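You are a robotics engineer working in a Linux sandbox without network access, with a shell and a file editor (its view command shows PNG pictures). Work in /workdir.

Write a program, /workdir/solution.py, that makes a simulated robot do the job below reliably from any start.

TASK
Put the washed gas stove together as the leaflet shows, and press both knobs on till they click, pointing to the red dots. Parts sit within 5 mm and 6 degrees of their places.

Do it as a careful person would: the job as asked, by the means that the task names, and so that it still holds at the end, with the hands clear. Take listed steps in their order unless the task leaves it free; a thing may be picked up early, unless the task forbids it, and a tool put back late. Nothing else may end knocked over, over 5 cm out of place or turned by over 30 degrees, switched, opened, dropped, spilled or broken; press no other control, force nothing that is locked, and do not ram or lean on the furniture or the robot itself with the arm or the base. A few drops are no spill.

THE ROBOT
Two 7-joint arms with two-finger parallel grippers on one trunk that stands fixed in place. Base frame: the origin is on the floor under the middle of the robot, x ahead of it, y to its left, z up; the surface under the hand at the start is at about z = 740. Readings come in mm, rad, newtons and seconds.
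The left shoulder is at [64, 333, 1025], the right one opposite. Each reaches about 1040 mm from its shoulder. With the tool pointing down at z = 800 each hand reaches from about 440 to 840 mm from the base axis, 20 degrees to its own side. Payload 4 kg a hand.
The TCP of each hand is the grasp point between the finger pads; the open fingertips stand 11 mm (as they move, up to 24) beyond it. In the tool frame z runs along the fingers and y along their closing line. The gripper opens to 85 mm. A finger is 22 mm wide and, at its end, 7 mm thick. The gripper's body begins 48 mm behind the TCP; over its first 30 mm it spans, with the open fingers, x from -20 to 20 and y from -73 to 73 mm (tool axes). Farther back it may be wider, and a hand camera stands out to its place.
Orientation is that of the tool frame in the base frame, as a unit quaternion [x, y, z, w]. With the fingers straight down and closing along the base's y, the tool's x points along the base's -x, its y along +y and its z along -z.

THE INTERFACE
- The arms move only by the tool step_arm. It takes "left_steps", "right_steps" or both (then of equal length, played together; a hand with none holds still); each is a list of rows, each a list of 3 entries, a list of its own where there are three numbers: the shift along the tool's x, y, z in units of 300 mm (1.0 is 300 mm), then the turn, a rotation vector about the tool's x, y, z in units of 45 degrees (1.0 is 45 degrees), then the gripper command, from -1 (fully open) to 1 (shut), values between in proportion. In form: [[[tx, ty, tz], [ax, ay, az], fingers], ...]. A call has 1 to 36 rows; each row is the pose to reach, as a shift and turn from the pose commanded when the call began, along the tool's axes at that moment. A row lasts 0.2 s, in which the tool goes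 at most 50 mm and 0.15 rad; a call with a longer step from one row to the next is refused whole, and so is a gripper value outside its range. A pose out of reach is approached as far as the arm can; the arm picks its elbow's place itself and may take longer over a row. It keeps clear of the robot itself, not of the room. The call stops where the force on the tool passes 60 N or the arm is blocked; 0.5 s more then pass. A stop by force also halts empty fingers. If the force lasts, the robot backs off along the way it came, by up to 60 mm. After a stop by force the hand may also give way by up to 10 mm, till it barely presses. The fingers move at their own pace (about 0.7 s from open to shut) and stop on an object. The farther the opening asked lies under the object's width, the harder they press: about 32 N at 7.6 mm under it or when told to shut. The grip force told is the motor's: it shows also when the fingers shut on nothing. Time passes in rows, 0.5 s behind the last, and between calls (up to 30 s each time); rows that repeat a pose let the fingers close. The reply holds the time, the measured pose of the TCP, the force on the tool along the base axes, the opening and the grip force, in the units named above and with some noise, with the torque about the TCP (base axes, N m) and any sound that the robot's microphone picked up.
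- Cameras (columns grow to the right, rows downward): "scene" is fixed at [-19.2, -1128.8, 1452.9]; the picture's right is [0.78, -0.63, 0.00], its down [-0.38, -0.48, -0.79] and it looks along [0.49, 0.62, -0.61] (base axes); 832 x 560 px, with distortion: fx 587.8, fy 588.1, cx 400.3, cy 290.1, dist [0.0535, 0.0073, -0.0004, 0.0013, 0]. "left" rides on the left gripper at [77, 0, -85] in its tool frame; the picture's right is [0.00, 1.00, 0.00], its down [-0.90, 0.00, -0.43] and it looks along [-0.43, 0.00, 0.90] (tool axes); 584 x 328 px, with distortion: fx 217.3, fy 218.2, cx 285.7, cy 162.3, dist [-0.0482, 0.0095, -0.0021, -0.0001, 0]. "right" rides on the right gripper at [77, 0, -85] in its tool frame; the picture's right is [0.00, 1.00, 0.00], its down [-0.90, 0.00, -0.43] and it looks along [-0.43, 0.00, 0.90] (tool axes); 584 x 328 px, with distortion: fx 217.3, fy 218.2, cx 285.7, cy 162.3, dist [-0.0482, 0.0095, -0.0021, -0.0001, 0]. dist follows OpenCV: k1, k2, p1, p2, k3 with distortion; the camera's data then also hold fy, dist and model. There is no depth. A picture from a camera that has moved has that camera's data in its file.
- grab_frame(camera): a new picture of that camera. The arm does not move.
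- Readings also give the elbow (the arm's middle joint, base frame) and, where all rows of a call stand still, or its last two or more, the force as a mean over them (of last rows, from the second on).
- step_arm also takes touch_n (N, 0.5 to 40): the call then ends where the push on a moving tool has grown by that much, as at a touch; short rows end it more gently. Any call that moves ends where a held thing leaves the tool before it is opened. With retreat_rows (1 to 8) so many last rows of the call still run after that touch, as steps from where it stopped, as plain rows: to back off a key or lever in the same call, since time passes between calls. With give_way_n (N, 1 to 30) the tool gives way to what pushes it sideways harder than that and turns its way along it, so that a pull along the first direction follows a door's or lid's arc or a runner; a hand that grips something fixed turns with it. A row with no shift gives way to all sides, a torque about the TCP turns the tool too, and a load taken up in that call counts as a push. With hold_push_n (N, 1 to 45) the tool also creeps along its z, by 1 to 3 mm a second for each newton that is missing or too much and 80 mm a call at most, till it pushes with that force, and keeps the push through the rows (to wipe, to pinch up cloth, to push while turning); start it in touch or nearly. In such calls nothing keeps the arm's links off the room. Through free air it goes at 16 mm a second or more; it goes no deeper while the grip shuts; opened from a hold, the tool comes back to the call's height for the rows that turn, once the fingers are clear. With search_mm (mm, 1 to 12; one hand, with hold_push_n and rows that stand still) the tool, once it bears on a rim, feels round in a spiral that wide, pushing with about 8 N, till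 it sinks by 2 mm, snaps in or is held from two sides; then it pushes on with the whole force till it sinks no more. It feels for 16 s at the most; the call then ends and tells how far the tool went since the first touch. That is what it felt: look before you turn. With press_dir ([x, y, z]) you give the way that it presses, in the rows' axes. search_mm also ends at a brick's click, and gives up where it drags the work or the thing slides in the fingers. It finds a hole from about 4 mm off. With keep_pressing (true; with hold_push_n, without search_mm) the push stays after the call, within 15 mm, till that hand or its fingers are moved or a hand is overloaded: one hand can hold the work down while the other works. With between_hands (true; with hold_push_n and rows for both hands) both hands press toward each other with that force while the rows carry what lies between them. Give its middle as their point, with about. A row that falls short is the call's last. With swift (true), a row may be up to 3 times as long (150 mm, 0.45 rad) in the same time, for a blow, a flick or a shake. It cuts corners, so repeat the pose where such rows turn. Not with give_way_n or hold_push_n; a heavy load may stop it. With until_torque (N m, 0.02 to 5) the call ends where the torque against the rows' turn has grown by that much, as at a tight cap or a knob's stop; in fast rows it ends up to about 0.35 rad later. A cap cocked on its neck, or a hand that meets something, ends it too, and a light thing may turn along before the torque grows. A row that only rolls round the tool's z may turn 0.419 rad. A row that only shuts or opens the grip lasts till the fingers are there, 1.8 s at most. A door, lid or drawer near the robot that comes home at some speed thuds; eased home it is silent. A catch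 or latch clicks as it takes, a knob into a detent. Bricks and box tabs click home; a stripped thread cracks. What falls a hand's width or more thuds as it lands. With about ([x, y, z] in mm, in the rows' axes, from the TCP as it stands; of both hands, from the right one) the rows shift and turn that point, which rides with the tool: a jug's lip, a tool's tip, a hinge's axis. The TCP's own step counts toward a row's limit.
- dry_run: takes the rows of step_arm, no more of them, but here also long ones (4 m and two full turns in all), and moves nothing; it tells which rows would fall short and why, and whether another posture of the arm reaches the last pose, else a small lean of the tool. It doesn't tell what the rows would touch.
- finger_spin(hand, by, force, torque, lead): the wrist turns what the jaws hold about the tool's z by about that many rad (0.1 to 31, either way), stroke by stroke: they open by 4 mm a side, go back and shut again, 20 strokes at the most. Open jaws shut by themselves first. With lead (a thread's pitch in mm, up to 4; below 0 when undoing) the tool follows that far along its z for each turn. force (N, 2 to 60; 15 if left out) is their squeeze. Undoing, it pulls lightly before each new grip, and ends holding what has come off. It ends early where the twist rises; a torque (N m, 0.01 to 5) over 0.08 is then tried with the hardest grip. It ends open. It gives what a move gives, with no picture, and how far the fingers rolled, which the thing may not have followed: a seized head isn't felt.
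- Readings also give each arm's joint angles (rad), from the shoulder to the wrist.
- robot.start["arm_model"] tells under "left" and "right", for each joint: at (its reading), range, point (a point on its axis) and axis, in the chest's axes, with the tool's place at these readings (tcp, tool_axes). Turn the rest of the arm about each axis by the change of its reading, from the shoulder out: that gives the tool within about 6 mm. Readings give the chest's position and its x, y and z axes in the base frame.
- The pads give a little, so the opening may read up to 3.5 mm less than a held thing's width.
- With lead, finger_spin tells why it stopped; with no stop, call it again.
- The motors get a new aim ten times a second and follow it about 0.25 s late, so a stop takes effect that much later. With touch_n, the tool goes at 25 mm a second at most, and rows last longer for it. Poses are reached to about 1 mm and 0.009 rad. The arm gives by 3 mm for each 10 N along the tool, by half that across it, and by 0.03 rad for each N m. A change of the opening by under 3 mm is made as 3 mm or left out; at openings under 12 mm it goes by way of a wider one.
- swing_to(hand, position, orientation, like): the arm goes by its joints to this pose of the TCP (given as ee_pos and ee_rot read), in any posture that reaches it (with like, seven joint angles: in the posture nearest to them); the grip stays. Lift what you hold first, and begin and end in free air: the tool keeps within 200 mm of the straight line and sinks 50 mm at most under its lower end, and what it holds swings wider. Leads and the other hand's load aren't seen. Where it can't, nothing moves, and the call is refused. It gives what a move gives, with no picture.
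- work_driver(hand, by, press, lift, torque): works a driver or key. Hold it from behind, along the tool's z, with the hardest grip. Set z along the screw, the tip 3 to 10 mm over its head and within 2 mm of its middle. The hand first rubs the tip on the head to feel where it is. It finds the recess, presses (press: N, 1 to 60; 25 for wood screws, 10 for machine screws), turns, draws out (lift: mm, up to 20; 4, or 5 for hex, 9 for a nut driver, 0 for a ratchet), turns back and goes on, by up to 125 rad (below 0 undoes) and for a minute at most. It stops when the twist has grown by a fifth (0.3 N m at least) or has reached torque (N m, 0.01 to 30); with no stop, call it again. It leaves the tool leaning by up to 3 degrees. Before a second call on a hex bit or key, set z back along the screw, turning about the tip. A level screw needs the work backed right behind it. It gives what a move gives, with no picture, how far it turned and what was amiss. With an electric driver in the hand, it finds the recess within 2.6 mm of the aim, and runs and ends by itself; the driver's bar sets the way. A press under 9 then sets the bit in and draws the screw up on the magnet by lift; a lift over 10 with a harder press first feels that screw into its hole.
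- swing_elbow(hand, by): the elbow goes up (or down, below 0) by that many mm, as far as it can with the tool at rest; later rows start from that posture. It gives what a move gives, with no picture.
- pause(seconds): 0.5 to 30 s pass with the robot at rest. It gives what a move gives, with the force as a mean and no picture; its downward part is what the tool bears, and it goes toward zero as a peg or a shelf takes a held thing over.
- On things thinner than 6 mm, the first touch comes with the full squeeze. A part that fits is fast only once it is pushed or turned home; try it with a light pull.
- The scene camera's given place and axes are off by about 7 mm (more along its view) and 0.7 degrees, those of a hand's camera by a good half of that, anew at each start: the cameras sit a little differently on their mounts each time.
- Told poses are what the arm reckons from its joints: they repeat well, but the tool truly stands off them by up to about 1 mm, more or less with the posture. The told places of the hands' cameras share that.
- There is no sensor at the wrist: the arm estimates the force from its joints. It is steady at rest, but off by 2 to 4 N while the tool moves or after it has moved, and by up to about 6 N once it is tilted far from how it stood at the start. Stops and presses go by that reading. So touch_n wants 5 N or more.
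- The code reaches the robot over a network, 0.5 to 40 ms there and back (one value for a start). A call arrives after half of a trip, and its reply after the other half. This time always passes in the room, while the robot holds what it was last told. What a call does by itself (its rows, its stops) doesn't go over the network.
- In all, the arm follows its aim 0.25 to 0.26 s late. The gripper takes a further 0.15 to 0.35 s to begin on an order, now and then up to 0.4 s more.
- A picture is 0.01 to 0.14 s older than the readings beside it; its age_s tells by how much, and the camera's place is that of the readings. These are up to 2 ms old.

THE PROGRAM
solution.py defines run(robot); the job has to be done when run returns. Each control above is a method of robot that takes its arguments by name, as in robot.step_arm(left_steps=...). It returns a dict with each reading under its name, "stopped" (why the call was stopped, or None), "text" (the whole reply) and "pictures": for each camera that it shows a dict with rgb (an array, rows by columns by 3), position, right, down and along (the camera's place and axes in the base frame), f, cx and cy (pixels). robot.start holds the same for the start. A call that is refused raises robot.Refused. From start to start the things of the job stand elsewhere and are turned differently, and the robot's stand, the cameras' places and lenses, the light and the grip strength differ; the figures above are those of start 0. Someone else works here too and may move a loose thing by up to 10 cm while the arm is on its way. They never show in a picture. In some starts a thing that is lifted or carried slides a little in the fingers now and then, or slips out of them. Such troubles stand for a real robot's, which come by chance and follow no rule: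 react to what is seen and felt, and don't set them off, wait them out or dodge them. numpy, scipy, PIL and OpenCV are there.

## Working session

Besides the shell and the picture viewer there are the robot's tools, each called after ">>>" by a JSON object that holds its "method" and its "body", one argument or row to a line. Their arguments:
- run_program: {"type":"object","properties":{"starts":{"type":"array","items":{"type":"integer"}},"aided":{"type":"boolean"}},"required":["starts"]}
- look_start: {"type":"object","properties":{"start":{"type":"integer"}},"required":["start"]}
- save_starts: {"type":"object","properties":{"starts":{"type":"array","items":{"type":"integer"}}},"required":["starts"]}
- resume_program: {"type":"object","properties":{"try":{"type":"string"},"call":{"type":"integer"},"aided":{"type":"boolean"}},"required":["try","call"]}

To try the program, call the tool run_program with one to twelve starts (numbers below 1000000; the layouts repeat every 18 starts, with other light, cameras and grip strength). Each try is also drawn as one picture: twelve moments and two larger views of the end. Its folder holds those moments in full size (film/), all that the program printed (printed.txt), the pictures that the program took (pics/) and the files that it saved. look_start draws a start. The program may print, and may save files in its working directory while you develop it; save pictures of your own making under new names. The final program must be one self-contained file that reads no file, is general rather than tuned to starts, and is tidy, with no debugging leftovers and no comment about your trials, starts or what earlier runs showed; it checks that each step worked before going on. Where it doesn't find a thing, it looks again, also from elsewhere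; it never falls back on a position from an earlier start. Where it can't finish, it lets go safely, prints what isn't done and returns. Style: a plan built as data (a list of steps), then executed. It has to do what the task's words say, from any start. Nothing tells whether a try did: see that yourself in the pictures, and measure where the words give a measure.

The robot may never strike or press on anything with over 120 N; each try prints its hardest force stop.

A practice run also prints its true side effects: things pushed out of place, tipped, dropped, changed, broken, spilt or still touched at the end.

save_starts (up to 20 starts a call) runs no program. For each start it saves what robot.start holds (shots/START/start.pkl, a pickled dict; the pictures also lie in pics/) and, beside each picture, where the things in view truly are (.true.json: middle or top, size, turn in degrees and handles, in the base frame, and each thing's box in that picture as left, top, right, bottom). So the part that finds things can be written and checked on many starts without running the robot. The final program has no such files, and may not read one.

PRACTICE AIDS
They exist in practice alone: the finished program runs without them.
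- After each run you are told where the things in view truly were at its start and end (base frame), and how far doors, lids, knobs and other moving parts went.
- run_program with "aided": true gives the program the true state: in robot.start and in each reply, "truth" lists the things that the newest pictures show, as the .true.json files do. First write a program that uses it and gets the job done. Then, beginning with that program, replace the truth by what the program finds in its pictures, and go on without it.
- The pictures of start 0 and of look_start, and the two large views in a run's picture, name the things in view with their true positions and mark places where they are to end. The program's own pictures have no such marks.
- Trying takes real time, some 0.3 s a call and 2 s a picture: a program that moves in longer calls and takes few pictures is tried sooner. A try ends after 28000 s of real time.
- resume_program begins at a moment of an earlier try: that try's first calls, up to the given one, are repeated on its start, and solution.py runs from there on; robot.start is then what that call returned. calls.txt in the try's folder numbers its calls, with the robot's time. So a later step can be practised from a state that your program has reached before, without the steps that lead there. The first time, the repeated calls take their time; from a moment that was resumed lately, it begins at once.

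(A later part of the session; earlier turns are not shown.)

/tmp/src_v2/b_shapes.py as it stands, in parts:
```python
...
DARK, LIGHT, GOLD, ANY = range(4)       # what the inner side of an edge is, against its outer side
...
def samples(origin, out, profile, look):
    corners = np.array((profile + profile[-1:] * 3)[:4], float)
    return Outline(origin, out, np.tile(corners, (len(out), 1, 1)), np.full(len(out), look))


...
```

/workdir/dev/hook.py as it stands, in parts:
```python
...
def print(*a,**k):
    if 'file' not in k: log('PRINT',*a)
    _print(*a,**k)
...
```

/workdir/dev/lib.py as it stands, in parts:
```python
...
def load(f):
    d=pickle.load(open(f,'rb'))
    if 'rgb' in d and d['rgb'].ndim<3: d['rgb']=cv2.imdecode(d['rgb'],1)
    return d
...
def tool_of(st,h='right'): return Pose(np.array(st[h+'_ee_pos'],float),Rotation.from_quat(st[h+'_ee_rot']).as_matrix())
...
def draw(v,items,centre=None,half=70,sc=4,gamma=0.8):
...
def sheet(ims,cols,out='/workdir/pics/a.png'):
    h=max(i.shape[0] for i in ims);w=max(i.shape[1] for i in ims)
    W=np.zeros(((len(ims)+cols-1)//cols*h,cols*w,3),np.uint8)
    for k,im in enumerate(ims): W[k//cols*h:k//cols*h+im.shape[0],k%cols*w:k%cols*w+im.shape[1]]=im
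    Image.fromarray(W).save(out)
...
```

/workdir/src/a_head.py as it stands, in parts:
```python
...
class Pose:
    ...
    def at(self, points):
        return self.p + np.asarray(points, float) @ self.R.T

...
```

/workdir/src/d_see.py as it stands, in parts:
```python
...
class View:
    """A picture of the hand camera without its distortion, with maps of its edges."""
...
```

```bash
cd /workdir && cat src/a_head.py src/b_shapes.py src/c_parts.py src/e_arm.py
```

```text
"""Put the washed gas stove together as its leaflet shows.

The right arm does all the work and its hand camera does all the seeing. Lengths are in
mm and angles in degrees. A pose of a part is that of the middle of its underside.
"""
from dataclasses import dataclass, field
from functools import reduce
from itertools import product
from operator import add

import cv2
import numpy as np
from scipy.optimize import least_squares
from scipy.spatial.transform import Rotation

X, Y, Z = np.eye(3)


# ----------------------------------------------------------------------------- geometry

def turn(axis, angle):
    """Matrix of a turn about a unit axis."""
    return Rotation.from_rotvec(np.radians(angle) * axis).as_matrix()


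def tilt(vector):
    """Matrix of a rotation vector in degrees."""
    return Rotation.from_rotvec(np.radians(vector)).as_matrix()


def heading(angle):
    a = np.radians(angle)
    return np.stack([np.cos(a), np.sin(a), np.zeros_like(a)], -1)


def bearing(vector):
    return np.degrees(np.arctan2(vector[1], vector[0]))


def wrap(angle, period=360.0):
    return (angle + period / 2) % period - period / 2


def apart(a, b):
    """Horizontal distance."""
    return np.linalg.norm((np.asarray(a) - b)[..., :2], axis=-1)


@dataclass(frozen=True)
class Pose:
    p: np.ndarray
    R: np.ndarray = field(default_factory=lambda: np.eye(3))

    def __matmul__(self, other):
        return Pose(self.at(other.p), self.R @ other.R)

    def at(self, points):
        return self.p + np.asarray(points, float) @ self.R.T

    def inverse(self):
        return Pose(-self.R.T @ self.p, self.R.T)

    def shifted(self, by):
        return Pose(self.p + by, self.R)

    def spun(self, angle):
        """Turned about its own z."""
        return Pose(self.p, self.R @ turn(Z, angle))

    def nudged(self, x):
        """Shifted by x[:3] and turned about its own origin by x[3:6], along the outer axes."""
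        return Pose(self.p + x[:3], tilt(x[3:6]) @ self.R)

    @property
    def yaw(self):
        return np.degrees(np.arctan2(self.R[1, 0] - self.R[0, 1], self.R[0, 0] + self.R[1, 1]))

    @property
    def slant(self):
        return np.degrees(np.arccos(np.clip(self.R[2, 2], -1, 1)))


def level_pose(p, yaw=0.0):
    return Pose(np.asarray(p, float), turn(Z, yaw))


# ----------------------------------------------------------------------------- outlines

DARK, LIGHT, GOLD, ANY = range(4)       # what the inner side of an edge is, against its outer side


class Outline:
    """Sample points of a thing's edges.

    Each sample has an origin, a level outward direction and a profile of (outward, up)
    corners. The corner that stands out farthest as seen from the camera makes the edge.
    """

    def __init__(self, origin, out, profile, look):
        self.origin, self.out, self.profile, self.look = origin, out, profile, look
        self.along = np.cross(Z, out)

    def _arrays(self):
        return self.origin, self.out, self.profile, self.look

    def __add__(self, other):
        return Outline(*(np.concatenate(pair) for pair in zip(self._arrays(), other._arrays())))

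    def thinned(self, step):
        return Outline(*(a[::step] for a in self._arrays()))

    def moved(self, by):
        return Outline(self.origin + by, *self._arrays()[1:])


def samples(origin, out, profile, look):
    corners = np.array((profile + profile[-1:] * 3)[:4], float)
    return Outline(origin, out, np.tile(corners, (len(out), 1, 1)), np.full(len(out), look))


def rim(profile, look, count=60):
    """Outer edge of a round thing with a profile of (radius, height) corners."""
    out = heading(np.arange(count) * 360.0 / count)
    return samples(0 * out, out, profile, look)


def bore(profile, look, count=60):
    """Inner edge of a round thing."""
    out = heading(np.arange(count) * 360.0 / count)
    return samples(0 * out, -out, [(-r, h) for r, h in profile], look)


def spoke(angle, start, end, profile, look, count=8):
    """Both long edges of a radial bar with a profile of (half width, height) corners."""
    origin = np.linspace(start, end, count)[:, None] * heading(angle)
    sides = [samples(origin, np.tile(heading(angle + a), (count, 1)), profile, look) for a in (90.0, -90.0)]
    return sides[0] + sides[1]


# ----------------------------------------------------------------------------- the things

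ANY_LEAN = (-64, 40)    # as far as the wrist and the camera let the hand lean over the counter


@dataclass(frozen=True)
class Grip:
    """Where the fingers take a part."""
    width: float            # of what lies between the pads
    opening: float          # on the way down
    tips: float             # height of the fingertips over the part's underside
    beside: float = 0.0     # from the part's axis, along the closing line
    ahead: float = 0.0      # from the part's axis, away from the camera
    step: float = 15.0      # the hand may be turned against the part in such steps
    leans: tuple = (0, 0)   # and may lean between these
    play: tuple = (0.6, 0.3, 5, 0.2, 1, 0.3)        # how far the part is apt to slide in this grip


@dataclass(frozen=True, eq=False)
class Kind:
    name: str
    radius: float
    height: float
    body: Outline           # edges that look the same at any yaw
    colour: str
    face: np.ndarray        # points that show that colour
    sure: float             # the score from which a sighting is believed
    bulk: np.ndarray        # posts (x, y, top, radius) that the hand keeps clear of
    grip: Grip
    seat: float             # height of its underside over the stove's top, once fitted
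    entry: float            # height of its underside when it first meets the stove
    aside: float = 0.0      # held so far ahead of its seat, it leaves the seat in view
    marks: Outline = None   # edges that tell its yaw
    period: float = 0.0     # after such a turn it looks the same; 0 if it is round
    shell: Outline = None   # the edges that stand out on its seat, if not all of them do
    holes: np.ndarray = None    # points among the small holes that only its upper side has

    @property
    def outline(self):
        return self.body + self.marks if self.marks else self.body


def spots(height, *radii, step=24.0):
    return np.concatenate([r * heading(np.arange(0.0, 360, step)) + height * Z for r in radii])


def posts(tops, radius):
    tops = np.atleast_2d(tops)
    return np.column_stack([tops, np.full(len(tops), radius)])


def burner_head(name, r):
    return Kind(name, r, 26, rim([(r - 0.1, 25.5)], ANY) + bore([(r - 4.2, 24.3)], LIGHT),
                "grey", spots(25, 0.4 * r, r - 2.5), 0.5, posts(26 * Z, r),
                Grip(2 * r, 2 * r + 20, tips=13, leans=ANY_LEAN), seat=2.5, entry=11.5, aside=48)


def burner_cap(name, r):
    return Kind(name, r, 20, rim([(r + 0.4, 13.2), (0.8 * r, 16)], GOLD),
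                "gold", spots(15, 0.8 * r), 0.68, posts(20 * Z, r),
                Grip(2 * r, 2 * r + 20, tips=4, leans=ANY_LEAN), seat=22.5, entry=28.5, aside=58,
                holes=spots(19, *np.linspace(0.2 * r, 0.55 * r, 8), step=6))


DRIP_TRAY = Kind("drip tray", 62, 13, rim([(62.2, 12.7)], ANY, 75) + bore([(22.3, 1.4)], ANY),
                 "grey", spots(2, 32, 48), 0.58, posts(spots(13, 60, step=12), 3),
                 Grip(5, 20, tips=4.5, beside=59.4, leans=(-8, 8), play=(0.3, 0.2, 1.2, 5, 1, 0.2)),
                 seat=0, entry=11.5, shell=bore([(60.7, 12.7)], LIGHT, 75))
LARGE_HEAD, SMALL_HEAD = burner_head("large burner head", 28.5), burner_head("small burner head", 23)
LARGE_CAP, SMALL_CAP = burner_cap("large burner cap", 29.5), burner_cap("small burner cap", 24)
RING = rim([(70.7, 1.2), (70.7, 8)], DARK)
ARMS = reduce(add, [spoke(a, 40, 76, [(2, 42), (2, 52)], DARK) for a in (0.0, 90.0, 180.0, 270.0)])
SUPPORT = Kind("pan support", 80, 52, RING + bore([(64.9, 1.2), (64.9, 8)], DARK),
               "black", spots(6, 68), 0.5,
               np.vstack([posts(spots(8, 68, step=12), 4), posts(spots(52, 40, 52, 64, 76, step=90), 5)]),
               Grip(4, 24, tips=34, ahead=50, step=90, leans=(-24, 24), play=(0.8, 0.3, 4, 1, 8, 0.4)),
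               seat=0, entry=13, marks=ARMS, period=90, shell=RING + ARMS)
KNOB = Kind("knob", 18, 24, rim([(17.7, 0), (17.7, 12)], DARK), "black", spots(8, 12), 0.7, posts(24 * Z, 18),
            Grip(10, 26, tips=15, step=360), seat=2.5, entry=15, aside=24,
            marks=spoke(0.0, 4.5, 15, [(1.75, 24)], LIGHT), period=360)
KNOB_BY_BASE = Grip(35, 55, tips=3.5, leans=ANY_LEAN)
KINDS = (DRIP_TRAY, LARGE_HEAD, SMALL_HEAD, LARGE_CAP, SMALL_CAP, SUPPORT, KNOB)

# The stove's frame lies on its top, midway between the sockets, with x to the back.
LEFT, RIGHT = 1, -1
COUNTER_Z = 740.0
TRAY_FLOOR = 4.0
STOVE_HEIGHT = 74.5
STOVE_MIDDLE, STOVE_HALF = np.array([-25.0, 0]), np.array([125.0, 228])
LEAFLET_FROM, LEAFLET_HALF, LEAFLET_RISE = 132.0, 240.0, 2.7
SOCKET_AT = {side: np.array([0, 125.0 * side, 0]) for side in (LEFT, RIGHT)}
STEM_AT = {side: np.array([-123, 45.0 * side, 0]) for side in (LEFT, RIGHT)}
HEAD, CAP = {LEFT: LARGE_HEAD, RIGHT: SMALL_HEAD}, {LEFT: LARGE_CAP, RIGHT: SMALL_CAP}
SOCKET_HEIGHT = 11.5
SOCKET = {LEFT: rim([(15.0, SOCKET_HEIGHT)], DARK, 40), RIGHT: rim([(12.2, SOCKET_HEIGHT)], DARK, 40)}
STEM = rim([(3, 1.5), (3, 13), (1.8, 14)], GOLD, 24)
LANDMARKS = [SOCKET[side].moved(p) for side, p in SOCKET_AT.items()] + [STEM.moved(p) for p in STEM_AT.values()]
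STOVE = reduce(add, LANDMARKS)
STOVE_BULK = np.vstack([posts([p + SOCKET_HEIGHT * Z for p in SOCKET_AT.values()], 20),
                        posts([p + 14 * Z for p in STEM_AT.values()], 3),
                        posts([70, -240, -35], 12)])


# ----------------------------------------------------------------------------- the arm

class Mishap(Exception):
    """A step did not go as meant; it may be tried again."""

    cost = 1        # of the patience that a step is given


class Lost(Mishap):
    """A whole search has not shown a thing."""

    cost = 3


DOWN = np.diag([-1.0, 1.0, -1.0])
HOME = Pose(np.array([420.0, -480, 1120]), DOWN)
USUAL_POSTURE = (0, 0.4, 0, 1.5, 0, 1.4, 0)
SHOULDER = np.array([62.0, -331, 1025])
WRIST_LENGTH = 310.0
WRIST_REACH = 712.0
YAW_RANGE = (-35.0, 275.0)
GIVE = 0.3      # mm by which the arm yields to a newton along the tool


def hand_pose(p, yaw, lean=0.0):
    """Fingers down, the camera looking along yaw; a lean tips the fingers away from the camera."""
    return Pose(np.asarray(p, float), turn(Z, yaw) @ turn(Y, -lean) @ DOWN)


def hand_yaw(pose):
    middle = np.mean(YAW_RANGE)
    return middle + wrap(Pose(pose.p, pose.R @ DOWN).yaw - middle)


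def viewpoint(target, distance, yaw=0.0, lean=0.0, angle=10.0):
    """Hand pose from which the camera sees the target at this angle off the tool's axis."""
    R = hand_pose(target, yaw, lean).R
    return Pose(target - R @ (CAMERA_AT + distance * (turn(Y, -angle) @ Z)), R)


def within_reach(pose):
    """The pose, drawn level toward the shoulder if the arm cannot stretch so far."""
    arm = pose.at(-WRIST_LENGTH * Z) - SHOULDER
    level = arm * [1, 1, 0]
    room = np.sqrt(max(WRIST_REACH ** 2 - arm[2] ** 2, 1.0))
    return pose.shifted(-level * max(0.0, 1 - room / np.linalg.norm(level)))


def interpolate(start, goals, pace, spin):
    """Poses through the goals, at most pace and spin apart, never across the wrist's stop."""
    def numbers(pose):
        yaw = hand_yaw(pose)
        return np.r_[pose.p, yaw, Rotation.from_matrix(turn(Z, -yaw) @ pose.R @ DOWN).as_rotvec(degrees=True)]

    poses, a = [], numbers(start)
    for b in map(numbers, goals):
        count = int(max(np.linalg.norm(b[:3] - a[:3]) / pace, np.linalg.norm(b[3:] - a[3:]) / spin)) + 1
        poses += [Pose(c[:3], turn(Z, c[3]) @ tilt(c[4:]) @ DOWN) for c in np.linspace(a, b, count + 1)[1:]]
        a = b
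    return poses


class Arm:
    """One arm of the robot and its hand camera."""

    def __init__(self, robot, side):
        self.robot, self.side, self.reply = robot, side, robot.start
        self.opening = self.gap
        self.mount = Pose(np.zeros(3))
        self.clicks = 0

    @property
    def pose(self):
        return Pose(np.array(self.reply[self.side + "_ee_pos"], float),
                    Rotation.from_quat(self.reply[self.side + "_ee_rot"]).as_matrix())

    @property
    def gap(self):
        return self.reply[self.side + "_finger_gap"]

    def _steps(self, poses):
        back, fingers = self.pose.inverse(), float(np.clip(1 - 2 * self.opening / 85, -1, 1))
        rows, last = [], np.zeros(3)
        for step in (back @ pose for pose in poses):
            spin = Rotation.from_matrix(step.R).as_rotvec(degrees=True)
            past_half_turn = np.linalg.norm(spin - last) > 180
            last = spin * (1 - 360 / np.linalg.norm(spin)) if past_half_turn else spin
            rows.append([(step.p / 300).tolist(), (last / 45).tolist(), fingers])
        return {self.side + "_steps": rows}

    def play(self, poses, **options):
        """Run the poses as rows; returns why the arm stopped early, or None."""
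        for k in range(0, len(poses), 22):
            self.reply = self.robot.step_arm(**self._steps(poses[k:k + 22]), **options)
            self.clicks += any(word in str(self.reply.get("heard")) for word in ("snap", "click"))
            if self.reply["stopped"]:
                break
        return self.reply["stopped"]

    def can_reach(self, goals):
        poses = interpolate(self.pose, goals, 120, 40)
        return "fall short" not in self.robot.dry_run(**self._steps(poses))["text"]

    def move(self, goals, pace=45.0):
        """Go through free air, and come to rest at the last goal."""
        poses, last = [], self.pose
        for goal in goals:
            poses += interpolate(last, [goal], pace, 7.5) + [goal]
            last = goal
        for _ in range(2):
            stopped = self.play(poses + [last] * 2)
            if stopped:
                raise Mishap(f"the arm was stopped: {stopped}")
            short = np.linalg.norm(self.pose.p - last.p)
            if not 3 <= short <= 30:
                break
            poses = interpolate(self.pose, [last], pace, 7.5)
        if short > 8:
            raise Mishap("the arm fell short of its goal")

    def swing(self, goal, posture=USUAL_POSTURE):
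        """Go to a pose by the joints, and end in about this posture."""
        self.reply = self.robot.swing_to(hand=self.side, position=goal.p.tolist(), like=list(posture),
                                         orientation=Rotation.from_matrix(goal.R).as_quat().tolist())
        if self.reply["stopped"]:
            raise Mishap(f"the arm was stopped: {self.reply['stopped']}")

    def rise(self, height):
        """Go up to this height, or as far as the arm can."""
        if self.pose.p[2] < height:
            high = self.pose.shifted((height - self.pose.p[2]) * Z)
            self.play(interpolate(self.pose, [high], 45, 7.5) + [high] * 2)

    def unwind(self):
        """Take up the usual posture again, high over the counter, if the shoulder or the wrist has turned over."""
        joints = self.reply[self.side + "_joint angles"]
        if joints[1] < -0.25 or joints[5] < 0:
            self.rise(HOME.p[2])
            self.swing(HOME)

    def settle(self, goal, pace=15.0):
        """Go to a pose nearby and take out what the joints leave over."""
        for _ in range(3):
            self.move([goal], pace)
            if np.linalg.norm(self.pose.p - goal.p) < 0.45:
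                break

    def feel(self, goal, force, pace=4.0):
        """Go slowly toward a pose; returns whether something stopped the hand."""
        return bool(self.play(interpolate(self.pose, [goal], pace, 3) + [goal], touch_n=force))

    def push(self, force, rows, **options):
        """Press along the tool for some rows, then take the push off again."""
        self.play([self.pose] * rows, hold_push_n=force, **options)
        trace("press", locals())
        self.play([self.pose @ Pose(-GIVE * np.clip(self.reply[self.side + "_force"][2], 0, force) * Z)] * 3)

    def fingers(self, opening):
        self.opening = opening
        self.play([self.pose] * 5)

    def look(self):
        picture = self.robot.grab_frame(camera=self.side)["pictures"][self.side]
        return View(picture, self.pose, self.gap, self.mount)
```

```bash
cd /workdir && cat src/d_see.py; cat dev/mk.sh dev/clean.sh dev/drop.py dev/flip.py dev/ed.py
```

```text
# ----------------------------------------------------------------------------- the hand

CAMERA_AT = np.array([77.0, 0, -85])


def tip_length(gap):
    """How far the fingertips stand beyond the TCP at this opening."""
    return 24.3 - 57 + np.sqrt(57 ** 2 - (gap / 2 - 5) ** 2)


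def hand_solids(gap):
    """Corners of convex solids that hold the fingers, their links and the palm (tool frame)."""
    y, t = gap / 2, tip_length(gap)
    finger = ((y - 0.5, t - 1), (y + 8, t - 1), (y + 16, t - 36), (y - 0.5, t - 45))
    link = ((y + 1, t - 43), (y + 14, t - 39), (y + 33, t - 43), (y / 2 + 50, -50), (60, -75), (5, -75))
    solids = [[(x, side * a, b) for x in (-half, half) for a, b in corners]
              for side in (1, -1) for half, corners in ((12, finger), (19, link))]
    solids.append([(x, a, b) for x in (-20, 20) for a in (-35, 35) for b in (-56, -80)])
    return [np.array(s, float) for s in solids]


def hand_points(gap):
    """Points all over the hand, its camera and the wrist (tool frame)."""
    camera = np.array([(x, y, z) for x in (58, 98) for y in (-48, 48) for z in (-74, -110)], float)
    wrist = np.concatenate([48 * heading(np.arange(0.0, 360, 60)) + z * Z for z in (-80, -140, -300)])
    points = []
    for solid in hand_solids(gap) + [camera, wrist]:
        a, b = np.triu_indices(len(solid))
        points.append((solid[a] + solid[b]) / 2)
    return np.concatenate(points)


# ----------------------------------------------------------------------------- seeing

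class View:
    """A picture of the hand camera without its distortion, with maps of its edges."""

    SIZE = (640, 360)

    def __init__(self, picture, tool, gap, mount):
        self.tool, self.gap, self.f = tool, gap, picture["f"]
        self.middle = np.array(self.SIZE) / 2
        axes = np.array([picture["right"], picture["down"], picture["along"]], float).T
        self.told = Pose(tool.at(CAMERA_AT), Rotation.from_matrix(axes).as_matrix())
        self.camera = self.told @ mount
        lens = np.array([[self.f, 0, picture["cx"]], [0, picture.get("fy", self.f), picture["cy"]], [0, 0, 1]])
        ideal = np.array([[self.f, 0, self.middle[0]], [0, self.f, self.middle[1]], [0, 0, 1]])
        u, v = cv2.initUndistortRectifyMap(lens, np.array(picture.get("dist", [0] * 5), float), None,
                                           ideal, self.SIZE, cv2.CV_32FC1)
        rgb = np.asarray(picture["rgb"], np.float32)
        self.rgb = cv2.GaussianBlur(cv2.remap(rgb, u, v, cv2.INTER_CUBIC, borderMode=cv2.BORDER_REPLICATE),
                                    (0, 0), 0.6)
        self.free = ((u > 2) & (v > 2) & (u < rgb.shape[1] - 3) & (v < rgb.shape[0] - 3)).astype(np.uint8)
        for solid in hand_solids(gap):
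            self.hide(tool.at(solid))
        self._map_edges()

    def _map_edges(self):
        red, green, blue = self.rgb.transpose(2, 0, 1)
        grey = (red + green + blue) / 3
        self.tones = np.dstack([-grey, grey, 0.15 * (red + green) - blue, self.rgb])
        self.level = cv2.GaussianBlur(grey, (0, 0), 2) + 15
        soft = cv2.GaussianBlur(self.tones, (0, 0), 0.6)
        du, dv = (cv2.Sobel(soft, cv2.CV_32F, *d, scale=1 / 8) / self.level[..., None] for d in ((1, 0), (0, 1)))
        slope = du + 1j * dv
        power = du ** 2 + dv ** 2 + 0.015 ** 2
        self.edges = np.dstack([-slope[..., :3] / np.sqrt(power[..., :3]),
                                (slope[..., 3:] ** 2).sum(2) / power[..., 3:].sum(2)])
        warmth, tint = ((red + green) / 2 - blue) / (grey + 10), np.abs(red - green) / (grey + 10)
        shade = grey / np.median(grey[self.free > 0])
        self.colours = {"gold": (warmth > 0.25) & (tint < 0.6 * warmth),
                        "black": (shade < 0.6) & (np.abs(warmth) < 0.35) & (tint < 0.25),
                        "grey": (shade > 0.3) & (np.abs(warmth) < 0.22) & (tint < 0.22)}

    def pixels(self, points, camera=None):
        q = (camera or self.camera).inverse().at(points)
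        return self.middle + self.f * q[..., :2] / np.maximum(q[..., 2:], 5)

    def hide(self, points):
        """Leave out the part of the picture that a convex solid covers."""
        cv2.fillConvexPoly(self.free, cv2.convexHull(np.round(self.pixels(points)).astype(np.int32)), 0)

    def cells(self, uv):
        """Row and column of the nearest pixels, and whether they show the room."""
        col = np.clip(np.rint(uv[..., 0]), 0, self.SIZE[0] - 1).astype(np.int32)
        row = np.clip(np.rint(uv[..., 1]), 0, self.SIZE[1] - 1).astype(np.int32)
        return row, col, self.free[row, col] > 0

    def sees(self, points):
        return self.cells(self.pixels(points))[2]

    def grain(self, point):
        """Size of a pixel at this point."""
        return np.linalg.norm(self.camera.p - point) / self.f

    def obliquity(self, pose):
        """The angle between a part's axis and the line from it to the camera."""
        eye = pose.inverse().at(self.camera.p)
        return np.degrees(np.arccos(eye[2] / np.linalg.norm(eye)))

    def trace(self, outline, p, R, camera=None):
        """Pixels and outward normals of an outline, for one or many positions p."""
        camera = camera or self.camera
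        eye = (camera.p - p) @ R
        beyond = eye @ outline.out.T - (outline.origin * outline.out).sum(1)
        spread = ((outline.profile[..., 0] - beyond[..., None])
                  / np.abs(eye[..., 2, None, None] - outline.profile[..., 1]))
        corner = outline.profile[np.arange(len(outline.out)), spread.argmax(-1)]
        axes = R.T @ camera.R
        q = (outline.origin + outline.out * corner[..., :1] + Z * corner[..., 1:] - eye[..., None, :]) @ axes
        along = outline.along @ axes
        normal = ((q[..., 2] * along[:, 1] - q[..., 1] * along[:, 2])
                  - 1j * (q[..., 2] * along[:, 0] - q[..., 0] * along[:, 2]))
        normal *= -np.sign(eye[..., 2:]) / np.maximum(np.abs(normal), 1e-9)
        return self.middle + self.f * q[..., :2] / np.maximum(q[..., 2:], 5), normal

    def match(self, outline, p, R, strict=False):
        """How well the picture's edges follow the outline: 0 for chance, 1 at best.

        Strictly (for one position), an edge counts only if it lies right on the outline.
        """
        uv, normal = self.trace(outline, p, R)
        row, col, free = self.cells(uv)
        agree = (self.edges[row, col, outline.look] * np.where(outline.look == ANY, normal ** 2, normal).conj()).real
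        if strict:
            found = self.nearest_edges(outline, uv, normal, 2)[0]
            agree = agree / (1 + (np.linalg.norm(found - uv, axis=1) / 1.3) ** 4)
        return (agree * free).sum(-1) / np.maximum(free.sum(-1), 0.7 * len(outline.out))

    def shows(self, colour, points):
        """The share of these points that have the colour."""
        row, col, free = self.cells(self.pixels(points))
        return (self.colours[colour][row, col] & free).sum(-1) / np.maximum(free.sum(-1), 3)

    def shows_holes(self, points):
        """Whether small dark spots lie among these points."""
        dips = cv2.morphologyEx(self.tones[..., LIGHT], cv2.MORPH_BLACKHAT, np.ones((7, 7), np.uint8)) / self.level
        row, col, _ = self.cells(self.pixels(points))
        return np.percentile(dips[row, col], 98) > 0.095

    def nearest_edges(self, outline, uv, normal, reach):
        """The strongest fitting edge within reach along each normal, and a weight for it."""
        steps = np.arange(-reach - 0.75, reach + 0.76, 0.25)
        across = np.stack([normal.real, normal.imag], -1)
        line = (uv[:, None] + steps[:, None] * across[:, None]).astype(np.float32)
        tones = np.dstack([cv2.remap(self.tones[..., k:k + 3], line[..., 0], line[..., 1], cv2.INTER_CUBIC)
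                           for k in (0, 3)])
        drop = tones[:, :-4] - tones[:, 4:]
        drop[..., ANY] = np.sqrt((drop[..., 3:] ** 2).mean(-1))
        index = np.arange(len(uv))
        drop = drop[index, :, outline.look]
        k = drop[:, 1:-1].argmax(1) + 1
        a, b, c = drop[index, k - 1], drop[index, k], drop[index, k + 1]
        offset = steps[k + 2] + 0.125 * (a - c) / np.minimum(a - 2 * b + c, -1e-6)
        found = uv + np.clip(offset, -reach, reach)[:, None] * across
        row, col, free = self.cells(found)
        strength = np.maximum(b, 0) / self.level[row, col]
        return found, across, free * (b >= a) * (b >= c) * strength ** 2 / (strength ** 2 + 0.04 ** 2)


def adjust(scene, leeway, start=0.0):
    """Least-squares fit of outlines to the edges of pictures.

    scene(x) lists (view, camera, outline, pose) for the unknowns x, which are expected within
    leeway of zero. Edges may all lie a little outside or inside; that is fitted too.
    """
    leeway = np.append(np.maximum(leeway, 1e-4), 0.3)
    x = np.zeros(len(leeway))
    x[:-1] = start

    def traced(x):
        return [(view, outline, *view.trace(outline, pose.p, pose.R, camera))
                for view, camera, outline, pose in scene(x[:-1])]

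    for reach in (3, 2, 1.5, 1.5):
        edges = [view.nearest_edges(outline, uv, normal, reach) for view, outline, uv, normal in traced(x)]
        found, across, weight = (np.concatenate(part) for part in zip(*edges))

        def misfit(x):
            return ((np.concatenate([t[2] for t in traced(x)]) - found) * across).sum(1) + x[-1]

        error = misfit(x)
        slopes = np.stack([np.clip((misfit(x + 1e-3 * e) - error) / 1e-3, -50, 50) for e in np.eye(len(x))], 1)
        step = np.zeros(len(x))
        for scale in np.geomspace(reach / 2, reach / 5, 5):
            w = weight / (1 + ((error + slopes @ step) / scale) ** 2) ** 2 / 0.5 ** 2
            step = -np.linalg.solve((slopes.T * w) @ slopes + np.diag(leeway ** -2),
                                    (slopes.T * w) @ error + x * leeway ** -2)
        x += step
    return x[:-1]


def refine(views, outline, pose, leeway):
    """The pose near this one that fits best; leeway is for shifts and turns along the base axes."""
    return pose.nudged(adjust(lambda x: [(view, None, outline, pose.nudged(x)) for view in views], leeway))


def scan(view, outline, about, reach, count=1, spacing=15.0, where=None):
    """The best poses for an outline among those shifted level from about, within reach."""
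    centre, step = about.p, 1.6 * view.grain(about.p)
    line = step * np.arange(-int(reach / step) - 1, int(reach / step) + 2)
    grid = centre + (line[:, None, None] * X + line[None, :, None] * Y).reshape(-1, 3)
    uv = view.pixels(grid)
    grid = grid[(apart(grid, centre) < reach + step) & (np.abs(uv - view.middle) < view.middle).all(1)]
    if where:
        grid = grid[where(grid)]
    if not len(grid):
        return []
    few = outline.thinned(max(1, len(outline.out) // 30))
    score = np.concatenate([view.match(few, part, about.R) for part in np.array_split(grid, len(grid) // 1000 + 1)])
    best = []
    while len(best) < count and score.max() > 0.2:
        best.append(Pose(grid[score.argmax()], about.R))
        score[apart(grid, best[-1].p) < spacing] = 0
    return best


@dataclass(eq=False)
class Sighting:
    kind: Kind
    pose: Pose
    view: View

    def __post_init__(self):
        colour = self.view.shows(self.kind.colour, self.pose.at(self.kind.face))
        self.score = self.view.match(self.kind.outline, self.pose.p, self.pose.R, strict=True) * min(1, 0.4 + colour)


RESTING = (5, 5, 1, 0.3, 0.3, 5)        # leeway of a thing that stands on a known level


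def examine(view, kind, pose):
    """Fit a part that has about this pose, but for its yaw."""
    pose = refine([view], kind.body, pose, RESTING)
    if kind.marks:
        poses = [pose.spun(yaw) for yaw in np.arange(0, kind.period, 4.0)]
        pose = refine([view], kind.outline, max(poses, key=lambda q: view.match(kind.marks, q.p, q.R)), RESTING)
    return Sighting(kind, pose, view)


def seeds(view, kind, about, reach, spacing=15.0, where=None):
    """Rough poses of a part, shifted level from about, at which its colour and its edges show."""
    def likely(grid):
        coloured = view.shows(kind.colour, grid[:, None] + kind.face[::3] @ about.R.T) > 0.5
        return coloured & where(grid) if where else coloured

    return scan(view, kind.body, about, reach, 3, spacing, likely)


def candidates(view, kind, about, reach, spacing=15.0, where=None):
    """Fits of a part that is shifted level from about, the best first."""
    found = [examine(view, kind, pose) for pose in seeds(view, kind, about, reach, spacing, where)]
    return sorted(found, key=lambda s: -s.score)


def tip_step(kind):
    """A change of slant that the match of a part's outline just forgives."""
    return min(14.0, 560 / kind.radius)


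def attitudes(step):
    """Turns that tip a part's axis every way, by up to six steps."""
    return [turn(Z, way) @ turn(Y, slant) for slant in step * np.arange(7)
            for way in np.linspace(0, 360, int(360 * np.sin(np.radians(slant)) / step) + 1, endpoint=False)]


def find_askew(views, kind, spots, reach):
    """Sightings of a part that leans or lies on its side about these spots, each borne out by a second view."""
    abouts = [Pose(spot + kind.radius * np.hypot(*R[:2, 2]) * Z, R)
              for spot in spots for R in attitudes(tip_step(kind))]
    found = []
    for view in views:
        poses = [pose for about in abouts if view.obliquity(about) < 55 for pose in seeds(view, kind, about, reach)]
        tried = []
        for pose in sorted(poses, key=lambda pose: -view.match(kind.body, pose.p, pose.R)):
            pixel = view.pixels(pose.at(kind.face).mean(0))
            if len(tried) < 8 and all(np.linalg.norm(pixel - other) > 10 for other in tried):
                tried.append(pixel)
                found += triangulate(views, kind, view, pose)
    return found


def triangulate(views, kind, first, pose):
    """Tip a rough pose and shift it along the line of sight till the views agree; returns one sighting or none."""
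    pivot = Pose(kind.face.mean(0))
    line = np.linspace(-0.2, 0.2, 60)[:, None] * (pose.at(pivot.p) - first.camera.p)
    swings = [pivot.nudged([0, 0, 0, a, b, 0]) @ pivot.inverse()
              for a, b in product(np.linspace(-1.3, 1.3, 7) * tip_step(kind), repeat=2)]
    views = [view for view in views if view.obliquity(pose) < 75]
    if len(views) < 2:
        return []
    for outline in (kind.body, kind.outline):
        pose = examine(first, kind, pose).pose
        tipped = [pose @ swing for swing in swings]
        scores = np.array([sum(view.match(outline, q.p + line, q.R) for view in views) for q in tipped])
        way, depth = np.unravel_index(scores.argmax(), scores.shape)
        pose = refine(views, outline, tipped[way].shifted(line[depth]), (3, 3, 3, 5, 5, 5))
        second, best = sorted((Sighting(kind, pose, view) for view in views), key=lambda s: s.score)[-2:]
        if second.score < 0.25:
            return []
    best.score = (best.score + second.score) / 2
    return [best] if best.score > 0.58 and second.score > 0.45 else []


def distinct(sightings):
    """Only the best of those sightings that show the same thing."""
    kept = []
    for s in sorted(sightings, key=lambda s: -s.score):
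        if all(apart(s.pose.p, k.pose.p) > min(s.kind.radius, k.kind.radius) for k in kept):
            kept.append(s)
    return kept


def find_stove(view):
    """The stove's pose from its two sockets and two stems, or None. Its distance follows from its size."""
    centre = view.tool.p * [1, 1, 0] + (COUNTER_Z + STOVE_HEIGHT) * Z
    lefts, rights = (scan(view, SOCKET[side], Pose(centre), 380, count=6) for side in (LEFT, RIGHT))
    poses = []
    for a, b in product(lefts, rights):
        size = apart(a.p, b.p) / apart(SOCKET_AT[LEFT], SOCKET_AT[RIGHT])
        if abs(size - 1) < 0.15:
            sight = (a.p + b.p) / 2 + SOCKET_HEIGHT * Z - view.camera.p
            pose = level_pose(view.camera.p + sight / size - SOCKET_HEIGHT * Z, bearing(a.p - b.p) - 90)
            poses.append(refine([view], STOVE, pose, (4, 4, 6, 0.5, 0.5, 2)))

    def weakest(pose):
        return min(view.match(mark, pose.p, pose.R, strict=True) for mark in LANDMARKS)

    best = max(poses, key=weakest, default=None)
    return level_pose(best.p, best.yaw) if best and weakest(best) > 0.68 else None


def calibrate(views, stove):
    """The stove's pose and the camera's true seat on the hand, from views of the stove."""
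    seen = []
    for view in views:
        for side in (LEFT, RIGHT):
            for pose in scan(view, SOCKET[side], Pose(stove.at(SOCKET_AT[side])), 40):
                pose = refine([view], SOCKET[side], pose, (8, 8, 8, 0, 0, 0))
                if view.match(SOCKET[side], pose.p, pose.R, strict=True) > 0.75:
                    mouth = SOCKET_HEIGHT * Z
                    seen.append((view, SOCKET_AT[side] + mouth, view.pixels(pose.at(mouth))))
    if len(seen) < len(views) + 2:
        raise Mishap("too few clear views of the sockets")
    leeway = np.array([15, 15, 20, 0.1, 0.1, 3, 5, 5, 10, 0.5, 0.5, 0.5])

    def mount(x):
        return Pose(np.zeros(3)).nudged(x[6:])

    def misfit(x):
        errors = [view.pixels(stove.nudged(x).at(point), view.told @ mount(x)) - uv for view, point, uv in seen]
        return np.r_[np.ravel(errors) / 0.2, x / leeway]

    fit = least_squares(misfit, np.zeros(12), loss="soft_l1", f_scale=2, x_scale=leeway)
    if np.median(np.abs(fit.fun[:-12])) > 3:
        raise Mishap("the views of the stove do not agree")
    found = stove.nudged(fit.x)
    return level_pose(found.p, found.yaw), mount(fit.x)

cd /workdir; cat src/*.py dev/hook.py > solution.py; python -c "import ast;ast.parse(open('solution.py').read())"
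cd /workdir; cat src/*.py | grep -vE '^\s*trace\("' > solution.py; python -c "import ast;ast.parse(open('solution.py').read())"; python -m pyflakes solution.py 2>/dev/null; wc -l solution.py

# ---- dev: let go at random points of the carry
import random
RND=[None]; DROPS={}
_travel=Job.travel
def travel(self,goal):
    if RND[0] is None: RND[0]=random.Random(repr(self.arm.robot.start['right_ee_pos']))
    L=self.load
    if L and sys._getframe(1).f_code.co_name=='place' and DROPS.get((L.kind,len(self.fitted)),0)<NDROP.get(L.kind,0):
        DROPS[L.kind,len(self.fitted)]=DROPS.get((L.kind,len(self.fitted)),0)+1
        poses,last=[],self.arm.pose
        for g in self.route(goal): poses+=interpolate(last,[g],30,7.5)+[g]; last=g
        k=RND[0].randrange(1,len(poses)+1); poses=poses[:k+2]; poses+=[poses[-1]]*2
        if len(poses)>22: self.arm.play(poses[:-22]); poses=poses[-22:]
        rows=self.arm._steps(poses)['right_steps']
        for r in rows[-4:]: r[2]=1-2*min(85,L.grip.width+10)/85
        self.arm.reply=self.arm.robot.step_arm(right_steps=rows); log('DROP',L.kind.name,k,'at',poses[-3].p,self.arm.reply.get('heard'))
        self.arm.fingers(0); DROPPED[0]=L.kind
        raise Mishap('dropped')
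    return _travel(self,goal)
Job.travel=travel; DROPPED=[None]
def _rest(s,r,*a):
    if DROPPED[0]:
        log('REST',[(t['centre'],t['tilt'],t['foot_top_z']) for t in TRUTH[0] or [] if TN.get(t['name']) is DROPPED[0]]); DROPPED[0]=None

NDROP={k:1 for k in KINDS}; PATIENCE=4

# ---- dev: turn the caps over first
_fit=Job.fit; FLIPPED=set()
def fit(self,kind,side):
    if kind in FLIP and kind not in FLIPPED:
        self.pick(self.locate(kind,side),kind.grip); self.turn_over(); FLIPPED.add(kind); log('FLIPPED'); self.park()
    return _fit(self,kind,side)
Job.fit=fit; FLIP=(LARGE_CAP,SMALL_CAP)
_mp=make_plan
def make_plan(): return _mp()[:9]+[LAST_STEP]
def sub(path,pairs):
    s=open(path).read()
    for a,b in pairs:
        assert s.count(a)==1,(path,a,s.count(a)); s=s.replace(a,b)
    open(path,'w').write(s)
def cut(path,start,end,new):
    s=open(path).read(); a=s.index(start); b=s.index(end,a); open(path,'w').write(s[:a]+new+s[b:])
```

```bash
cd /workdir && ls; ls shots | head -3; python - <<'E'
import json,glob
f=sorted(glob.glob('shots/100/**/*scene*.true.json',recursive=True))
print(f)
d=json.load(open(f[0]))
for t in (d if isinstance(d,list) else d.get('things',d)):
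    if any(k in t['name'] for k in ('stove','cap','head')): print(t)
E
cat dev/hook.py; cat dev/lib.py; cat dev/score.py; cat dev/sum.sh; ls tries 2>/dev/null | tail -5
```

```text
dev
pics
runs
shots
solution.py
src
start0
0
1
10
['shots/100/pics/000_scene.true.json']
{'name': 'gas stove', 'centre': [450.0, -400.0, 784.0], 'size': [479.0, 260.0, 89.0], 'yaw': -90.0, 'tilt': 0, 'foot_top_z': [740.0, 829.0], 'box': [254, 193, 495, 392]}
{'name': 'large burner head', 'centre': [506.0, -906.0, 757.0], 'size': [57.0, 57.0, 26.0], 'yaw': -39.0, 'tilt': 0, 'foot_top_z': [744.0, 770.0], 'box': [575, 423, 613, 458]}
{'name': 'large brass burner cap', 'centre': [396.0, -908.0, 754.0], 'size': [59.0, 59.0, 20.0], 'yaw': -39.0, 'tilt': 0, 'foot_top_z': [744.0, 763.0], 'box': [532, 468, 572, 507]}
{'name': 'small burner head', 'centre': [556.0, 94.0, 757.0], 'size': [46.0, 46.0, 26.0], 'yaw': -44.0, 'tilt': 0, 'foot_top_z': [744.0, 770.0], 'box': [272, 159, 290, 174]}
{'name': 'small brass burner cap', 'centre': [447.0, 81.0, 754.0], 'size': [48.0, 48.0, 20.0], 'yaw': -44.0, 'tilt': 0, 'foot_top_z': [744.0, 763.0], 'box': [238, 181, 258, 196]}
{'name': 'stove knob', 'centre': [611.0, -899.0, 756.0], 'size': [36.0, 36.0, 24.0], 'yaw': -59.0, 'tilt': 0, 'foot_top_z': [744.0, 768.0], 'box': [612, 390, 635, 415]}
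{'name': 'stove knob', 'centre': [661.0, 101.0, 756.0], 'size': [36.0, 36.0, 24.0], 'yaw': -114.0, 'tilt': 0, 'foot_top_z': [744.0, 768.0], 'box': [306, 145, 320, 159]}

# ---- dev hooks
import pickle, time, sys
np.set_printoptions(precision=1,suppress=True,linewidth=200)
TN={'drip tray':DRIP_TRAY,'large burner head':LARGE_HEAD,'small burner head':SMALL_HEAD,'large brass burner cap':LARGE_CAP,'small brass burner cap':SMALL_CAP,'pan support':SUPPORT,'stove knob':KNOB}
LOG=open('log.txt','w'); N=[0]; TRUTH=[None]; JOB=[None]
def log(*a): print('%5.0f p%03d'%(JOB[0].arm.reply['t'] if JOB[0] else 0,N[0]),*a,file=LOG,flush=True)
def pk(p): return None if p is None else (p.p,p.R)
def _look(self):
    r=self.robot.grab_frame(camera=self.side); pic=r['pictures'][self.side]; N[0]+=1; TRUTH[0]=r.get('truth')
    d=dict(pic); d['state']={k:v for k,v in self.reply.items() if k not in('pictures','arm_model','truth')}; d['truth']=r.get('truth'); d['mount']=pk(self.mount)
    j=JOB[0]; d['stove']=pk(j.stove); d['load']=j.load and (j.load.kind.name,j.load.grip.width,pk(j.load.pose)); d['by']=[sys._getframe(k).f_code.co_name for k in (1,2,3)]
    d['rgb']=cv2.imencode('.png',np.asarray(pic['rgb']))[1]
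    pickle.dump(d,open('p%03d.pkl'%N[0],'wb'))
    return View(pic,self.pose,self.gap,self.mount)
Arm.look=_look
def true_of(kind,p):
    T=[t for t in TRUTH[0] or [] if TN.get(t['name']) is kind]
    if not T: return ''
    t=min(T,key=lambda t:apart(np.array(t['centre']),p)); return 'true-est %s tilt %s'%(np.array(t['centre'])-p,t['tilt'])
def mid(s): return s.pose.at(s.kind.height/2*Z)
def rv(R): return Rotation.from_matrix(R).as_rotvec(degrees=True)
def trace(what,L):
    j=JOB[0]; r=j.arm.reply
    if what=='load':
        T=L['view'].tool; k=L['kind']; P=T@j.load.pose; m=P.at(k.height/2*Z)
        C=[t for t in TRUTH[0] or [] if TN.get(t['name']) is k]
        if C:
            t=min(C,key=lambda t:apart(np.array(t['centre']),m)); e=(np.array(t['centre'])-m)@(T@j.load.pads).R
            log(' load',k.name,'gap',j.arm.gap,'err',e,'tilt',t['tilt'],'est %.0f'%P.slant,'dyaw %.0f'%wrap(t['yaw']+90-P.yaw,k.period) if k.period else '','slide %s'%j.load.slide if j.load.slide.any() else '','<<<<' if np.abs(e).max()>2 or abs(t['tilt']-P.slant)>2 else '')
        else: log(' load',k.name,'gap',j.arm.gap,'slide %s'%j.load.slide if j.load.slide.any() else '')
    elif what=='aim': log(' aim %.2f'%L['score'],L['found'] and L['found'][0].p-L['at'])
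    elif what in('down','search'): log(' '+what,j.arm.pose.p-L['tool'](0).p,r['right_force'],r['stopped'] and r['stopped'][29:60],r.get('heard'),'yaw %.0f'%hand_yaw(j.arm.pose))
    elif what=='press': log(' press',j.arm.pose.p,r['right_force'],r.get('heard'),r['stopped'],'gap',j.arm.gap)
    elif what=='seat': log(' seat',L['kind'].name,'%.2f'%L['score'],L['pose'].p-L['seat'].p,'%.1f'%L['pose'].yaw,true_of(L['kind'],L['pose'].at(L['kind'].height/2*Z)))
    elif what=='size': log(' size',L['kind'].name,'%.2f'%L['near'][0].score,L['pose'].p,'slant %.1f'%L['pose'].slant,true_of(L['kind'],L['pose'].at(L['kind'].height/2*Z)))
    elif what=='hand': o=j.idle_arm; log(' hand',o.pose.p-L['tool'].p,o.pose.p-L['rest'].p,o.gap,o.reply['left_force'],o.reply['left_joint angles'],o.reply['left_elbow'],o.reply['right_joint angles'],o.reply['right_force']); j.arm.look()
    elif what=='round':
        T=[(t['centre'],t['tilt']) for t in TRUTH[0] or [] if TN.get(t['name']) is L['kind']]
        log('round',L['kind'].name,L['spot'],[('%.2f'%s.score,mid(s),round(s.pose.slant)) for s in L['found']],T)
    else: log(' '+what,L)
def wrapm(name,after):
    f=getattr(Job,name)
    def g(self,*a,**k):
        JOB[0]=self; r=f(self,*a,**k); after(self,r,*a); return r
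    setattr(Job,name,g)
wrapm('park',lambda s,r:None)
wrapm('learn_stove',lambda s,r:log('stove',s.stove.p,round(s.stove.yaw,2),s.arm.mount.p,rv(s.arm.mount.R)*10))
wrapm('look_over',lambda s,r,*a:log('over',a[0],['%s %.2f %s'%(x.kind.name,x.score,x.pose.p.round()) for x in r]))
wrapm('choose_grasp',lambda s,r,*a:log('grasp',a[0].kind.name,r and (r.p,round(hand_yaw(r)),round(Pose(r.p,r.R@DOWN).slant))))
_print=print
def print(*a,**k):
    if 'file' not in k: log('PRINT',*a)
    _print(*a,**k)
_play=Arm.play
def play(self,poses,**o):
    r=_play(self,poses,**o)
    if self.reply.get('heard') or (r and not o): log('  heard/stop',self.reply.get('heard'),r,self.pose.p)
    return r
Arm.play=play
def _end(s,r,*a):
    if s.stove: log('END')
wrapm('withdraw',_end)
_sh=View.shows_holes
def _holes(self,points):
    dips=cv2.morphologyEx(self.tones[...,LIGHT],cv2.MORPH_BLACKHAT,np.ones((7,7),np.uint8))/self.level
    row,col,_=self.cells(self.pixels(points)); log(' holes %.3f'%np.percentile(dips[row,col],98)); return _sh(self,points)
View.shows_holes=_holes
_uw=Arm.unwind
def _unwind(self):
    q=self.reply['right_joint angles']; _uw(self)
    if q[1]<-0.25 or q[5]<0: log('UNWIND',q,self.reply['right_joint angles'])
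Arm.unwind=_unwind
import pickle,glob,json,sys,time
from PIL import Image
for _f in sorted(glob.glob('/workdir/src/*.py')): exec(compile(open(_f).read(),_f,'exec'))
def load(f):
    d=pickle.load(open(f,'rb'))
    if 'rgb' in d and d['rgb'].ndim<3: d['rgb']=cv2.imdecode(d['rgb'],1)
    return d
def trace(*a): pass
def tool_of(st,h='right'): return Pose(np.array(st[h+'_ee_pos'],float),Rotation.from_quat(st[h+'_ee_rot']).as_matrix())
NOM=Pose(np.zeros(3))
def mount_of(x): return NOM.nudged(np.asarray(x,float))
def pview(f,mount=NOM):
    p=load(f); st=p['state']; v=View(p,tool_of(st),st['right_finger_gap'],Pose(*p['mount']) if 'mount' in p else mount); v.d=p; v.truth=p.get('truth'); return v
def sview(i,h):
    s=load(f'/workdir/shots/{i}/start.pkl'); v=View(s['pictures'][h],tool_of(s,h),s[h+'_finger_gap'],NOM)
    v.truth=json.load(open(f'/workdir/shots/{i}/pics/000_{h}.true.json'))['things']; return v
TN={'drip tray':DRIP_TRAY,'large burner head':LARGE_HEAD,'small burner head':SMALL_HEAD,'large brass burner cap':LARGE_CAP,'small brass burner cap':SMALL_CAP,'pan support':SUPPORT,'stove knob':KNOB}
def draw(v,items,centre=None,half=70,sc=4,gamma=0.8):
    if centre is None: u0,v0,w,h=0,0,640,360
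    else:
        u,vv=v.pixels(np.array(centre,float)); u0,v0,w,h=int(u-half),int(vv-half),2*half,2*half
    im=cv2.warpAffine(v.rgb,np.array([[sc,0,-u0*sc],[0,sc,-v0*sc]],float),(int(w*sc),int(h*sc)),flags=cv2.INTER_CUBIC)
    im=np.ascontiguousarray((255*(np.clip(im,0,255)/255)**gamma).astype(np.uint8))
    cols=[(255,0,0),(0,255,0),(255,0,255),(0,255,255),(255,255,0)]
    for k,(o,pose) in enumerate(items):
        uv,n=v.trace(o,pose.p,pose.R); free=v.cells(uv)[2]
        for q,f in zip((uv-[u0,v0])*sc,free): cv2.circle(im,(int(round(q[0])),int(round(q[1]))),1,cols[k%5] if f else (90,90,255),-1)
    return np.ascontiguousarray(im[::-1,::-1])
def label(im,t):
    cv2.putText(im,t,(4,14),0,0.5,(255,0,255),1); return im
def sheet(ims,cols,out='/workdir/pics/a.png'):
    h=max(i.shape[0] for i in ims);w=max(i.shape[1] for i in ims)
    W=np.zeros(((len(ims)+cols-1)//cols*h,cols*w,3),np.uint8)
    for k,im in enumerate(ims): W[k//cols*h:k//cols*h+im.shape[0],k%cols*w:k%cols*w+im.shape[1]]=im
    Image.fromarray(W).save(out)
np.set_printoptions(precision=2,suppress=True,linewidth=200)
def calof(d):
    a=pickle.load(open(d+'cal.pk','rb')); return Pose(a[0],a[1]),Pose(a[2],a[3])
# digest of the hook logs of a run
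import sys,re,glob
for d in sorted(glob.glob(f'/workdir/runs/{sys.argv[1]}_start*')):
    L=open(d+'/log.txt').read().splitlines()
    seats=[(float(m[2]),m[1]) for l in L for m in [re.search(r' seat ([a-z ]+) (\d\.\d\d)',l)] if m]
    aims=[float(m[1]) for l in L for m in [re.search(r' aim (\d\.\d\d)',l)] if m]
    print(d[14:],'minseat',min(seats,default=None),'minaim',min(aims,default=None),'overs',sum(' over ' in l for l in L),'search',sum(' search ' in l for l in L))
    for l in L:
        if re.search('round|PRINT|thud',l) and 'put together' not in l: print('    ',re.sub(r' +',' ',l.replace('burner ',''))[:150])
# short digest of the logs of a run
for d in /workdir/runs/$1_start*; do echo "== ${d##*/}"; grep -E "${2:-<<<<|PRINT|left the|search|slide}" $d/log.txt | sed 's/stopped in row//; s/(right hand)//; s/; the commanded pose is now the measured one//; s/burner //; s/  */ /g' | cut -c1-${3:-140}; done
```

View /workdir/start0/pics/000_scene.png

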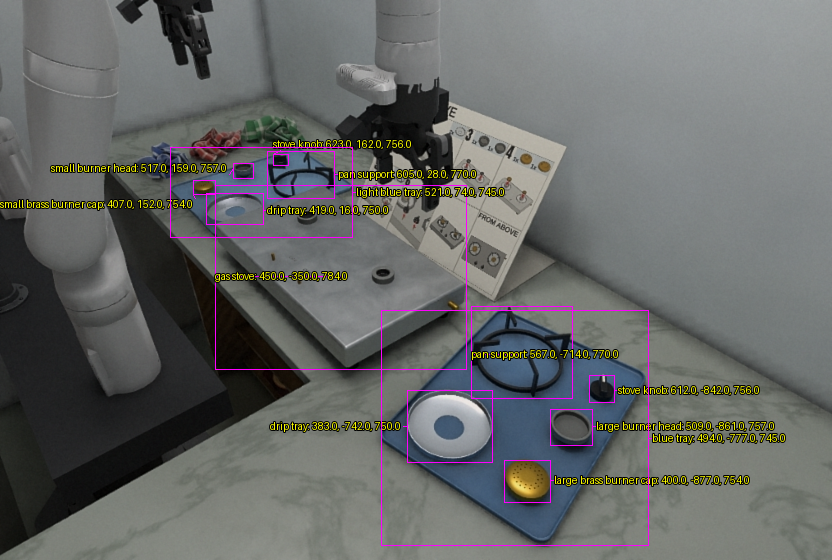

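```bash
cd /workdir && ls runs | tail -4; d=$(ls -d runs/042* | head -1); ls $d | head -30; cat > /tmp/e.py <<E
exec(open('/workdir/dev/lib.py').read())
ims=[]
last=load('$d/p009.pkl'); stove=Pose(*last['stove']); mount=Pose(*last['mount'])
for n in (2,4):
    p=load('$d/p%03d.pkl'%n); st=p['state']; v=View(p,tool_of(st),st['right_finger_gap'],mount)
    o=np.array([[0,y,0] for y in np.arange(-230,-60,12.)])
    def line(x,z): return samples(o+[x,0,0],np.tile(-X,(len(o),1)),[(0,z)],ANY)
    ims.append(draw(v,[(line(-150,0),stove),(line(-155,0),stove),(line(-155,-15),stove)],stove.at([-150,-170,0]),60,5))
sheet(ims,2)
E
python /tmp/e.py
```

```text
040_start117
041_start117
042_start117
042_start3
calls.txt
film
film.png
log.txt
pics
printed.txt
solution.pyTraceback (most recent call last):
  File "/tmp/e.py", line 3, in <module>
    last=load('runs/042_start117/p009.pkl'); stove=Pose(*last['stove']); mount=Pose(*last['mount'])
  File "<string>", line 5, in load
FileNotFoundError: [Errno 2] No such file or directory: 'runs/042_start117/p009.pkl'
```

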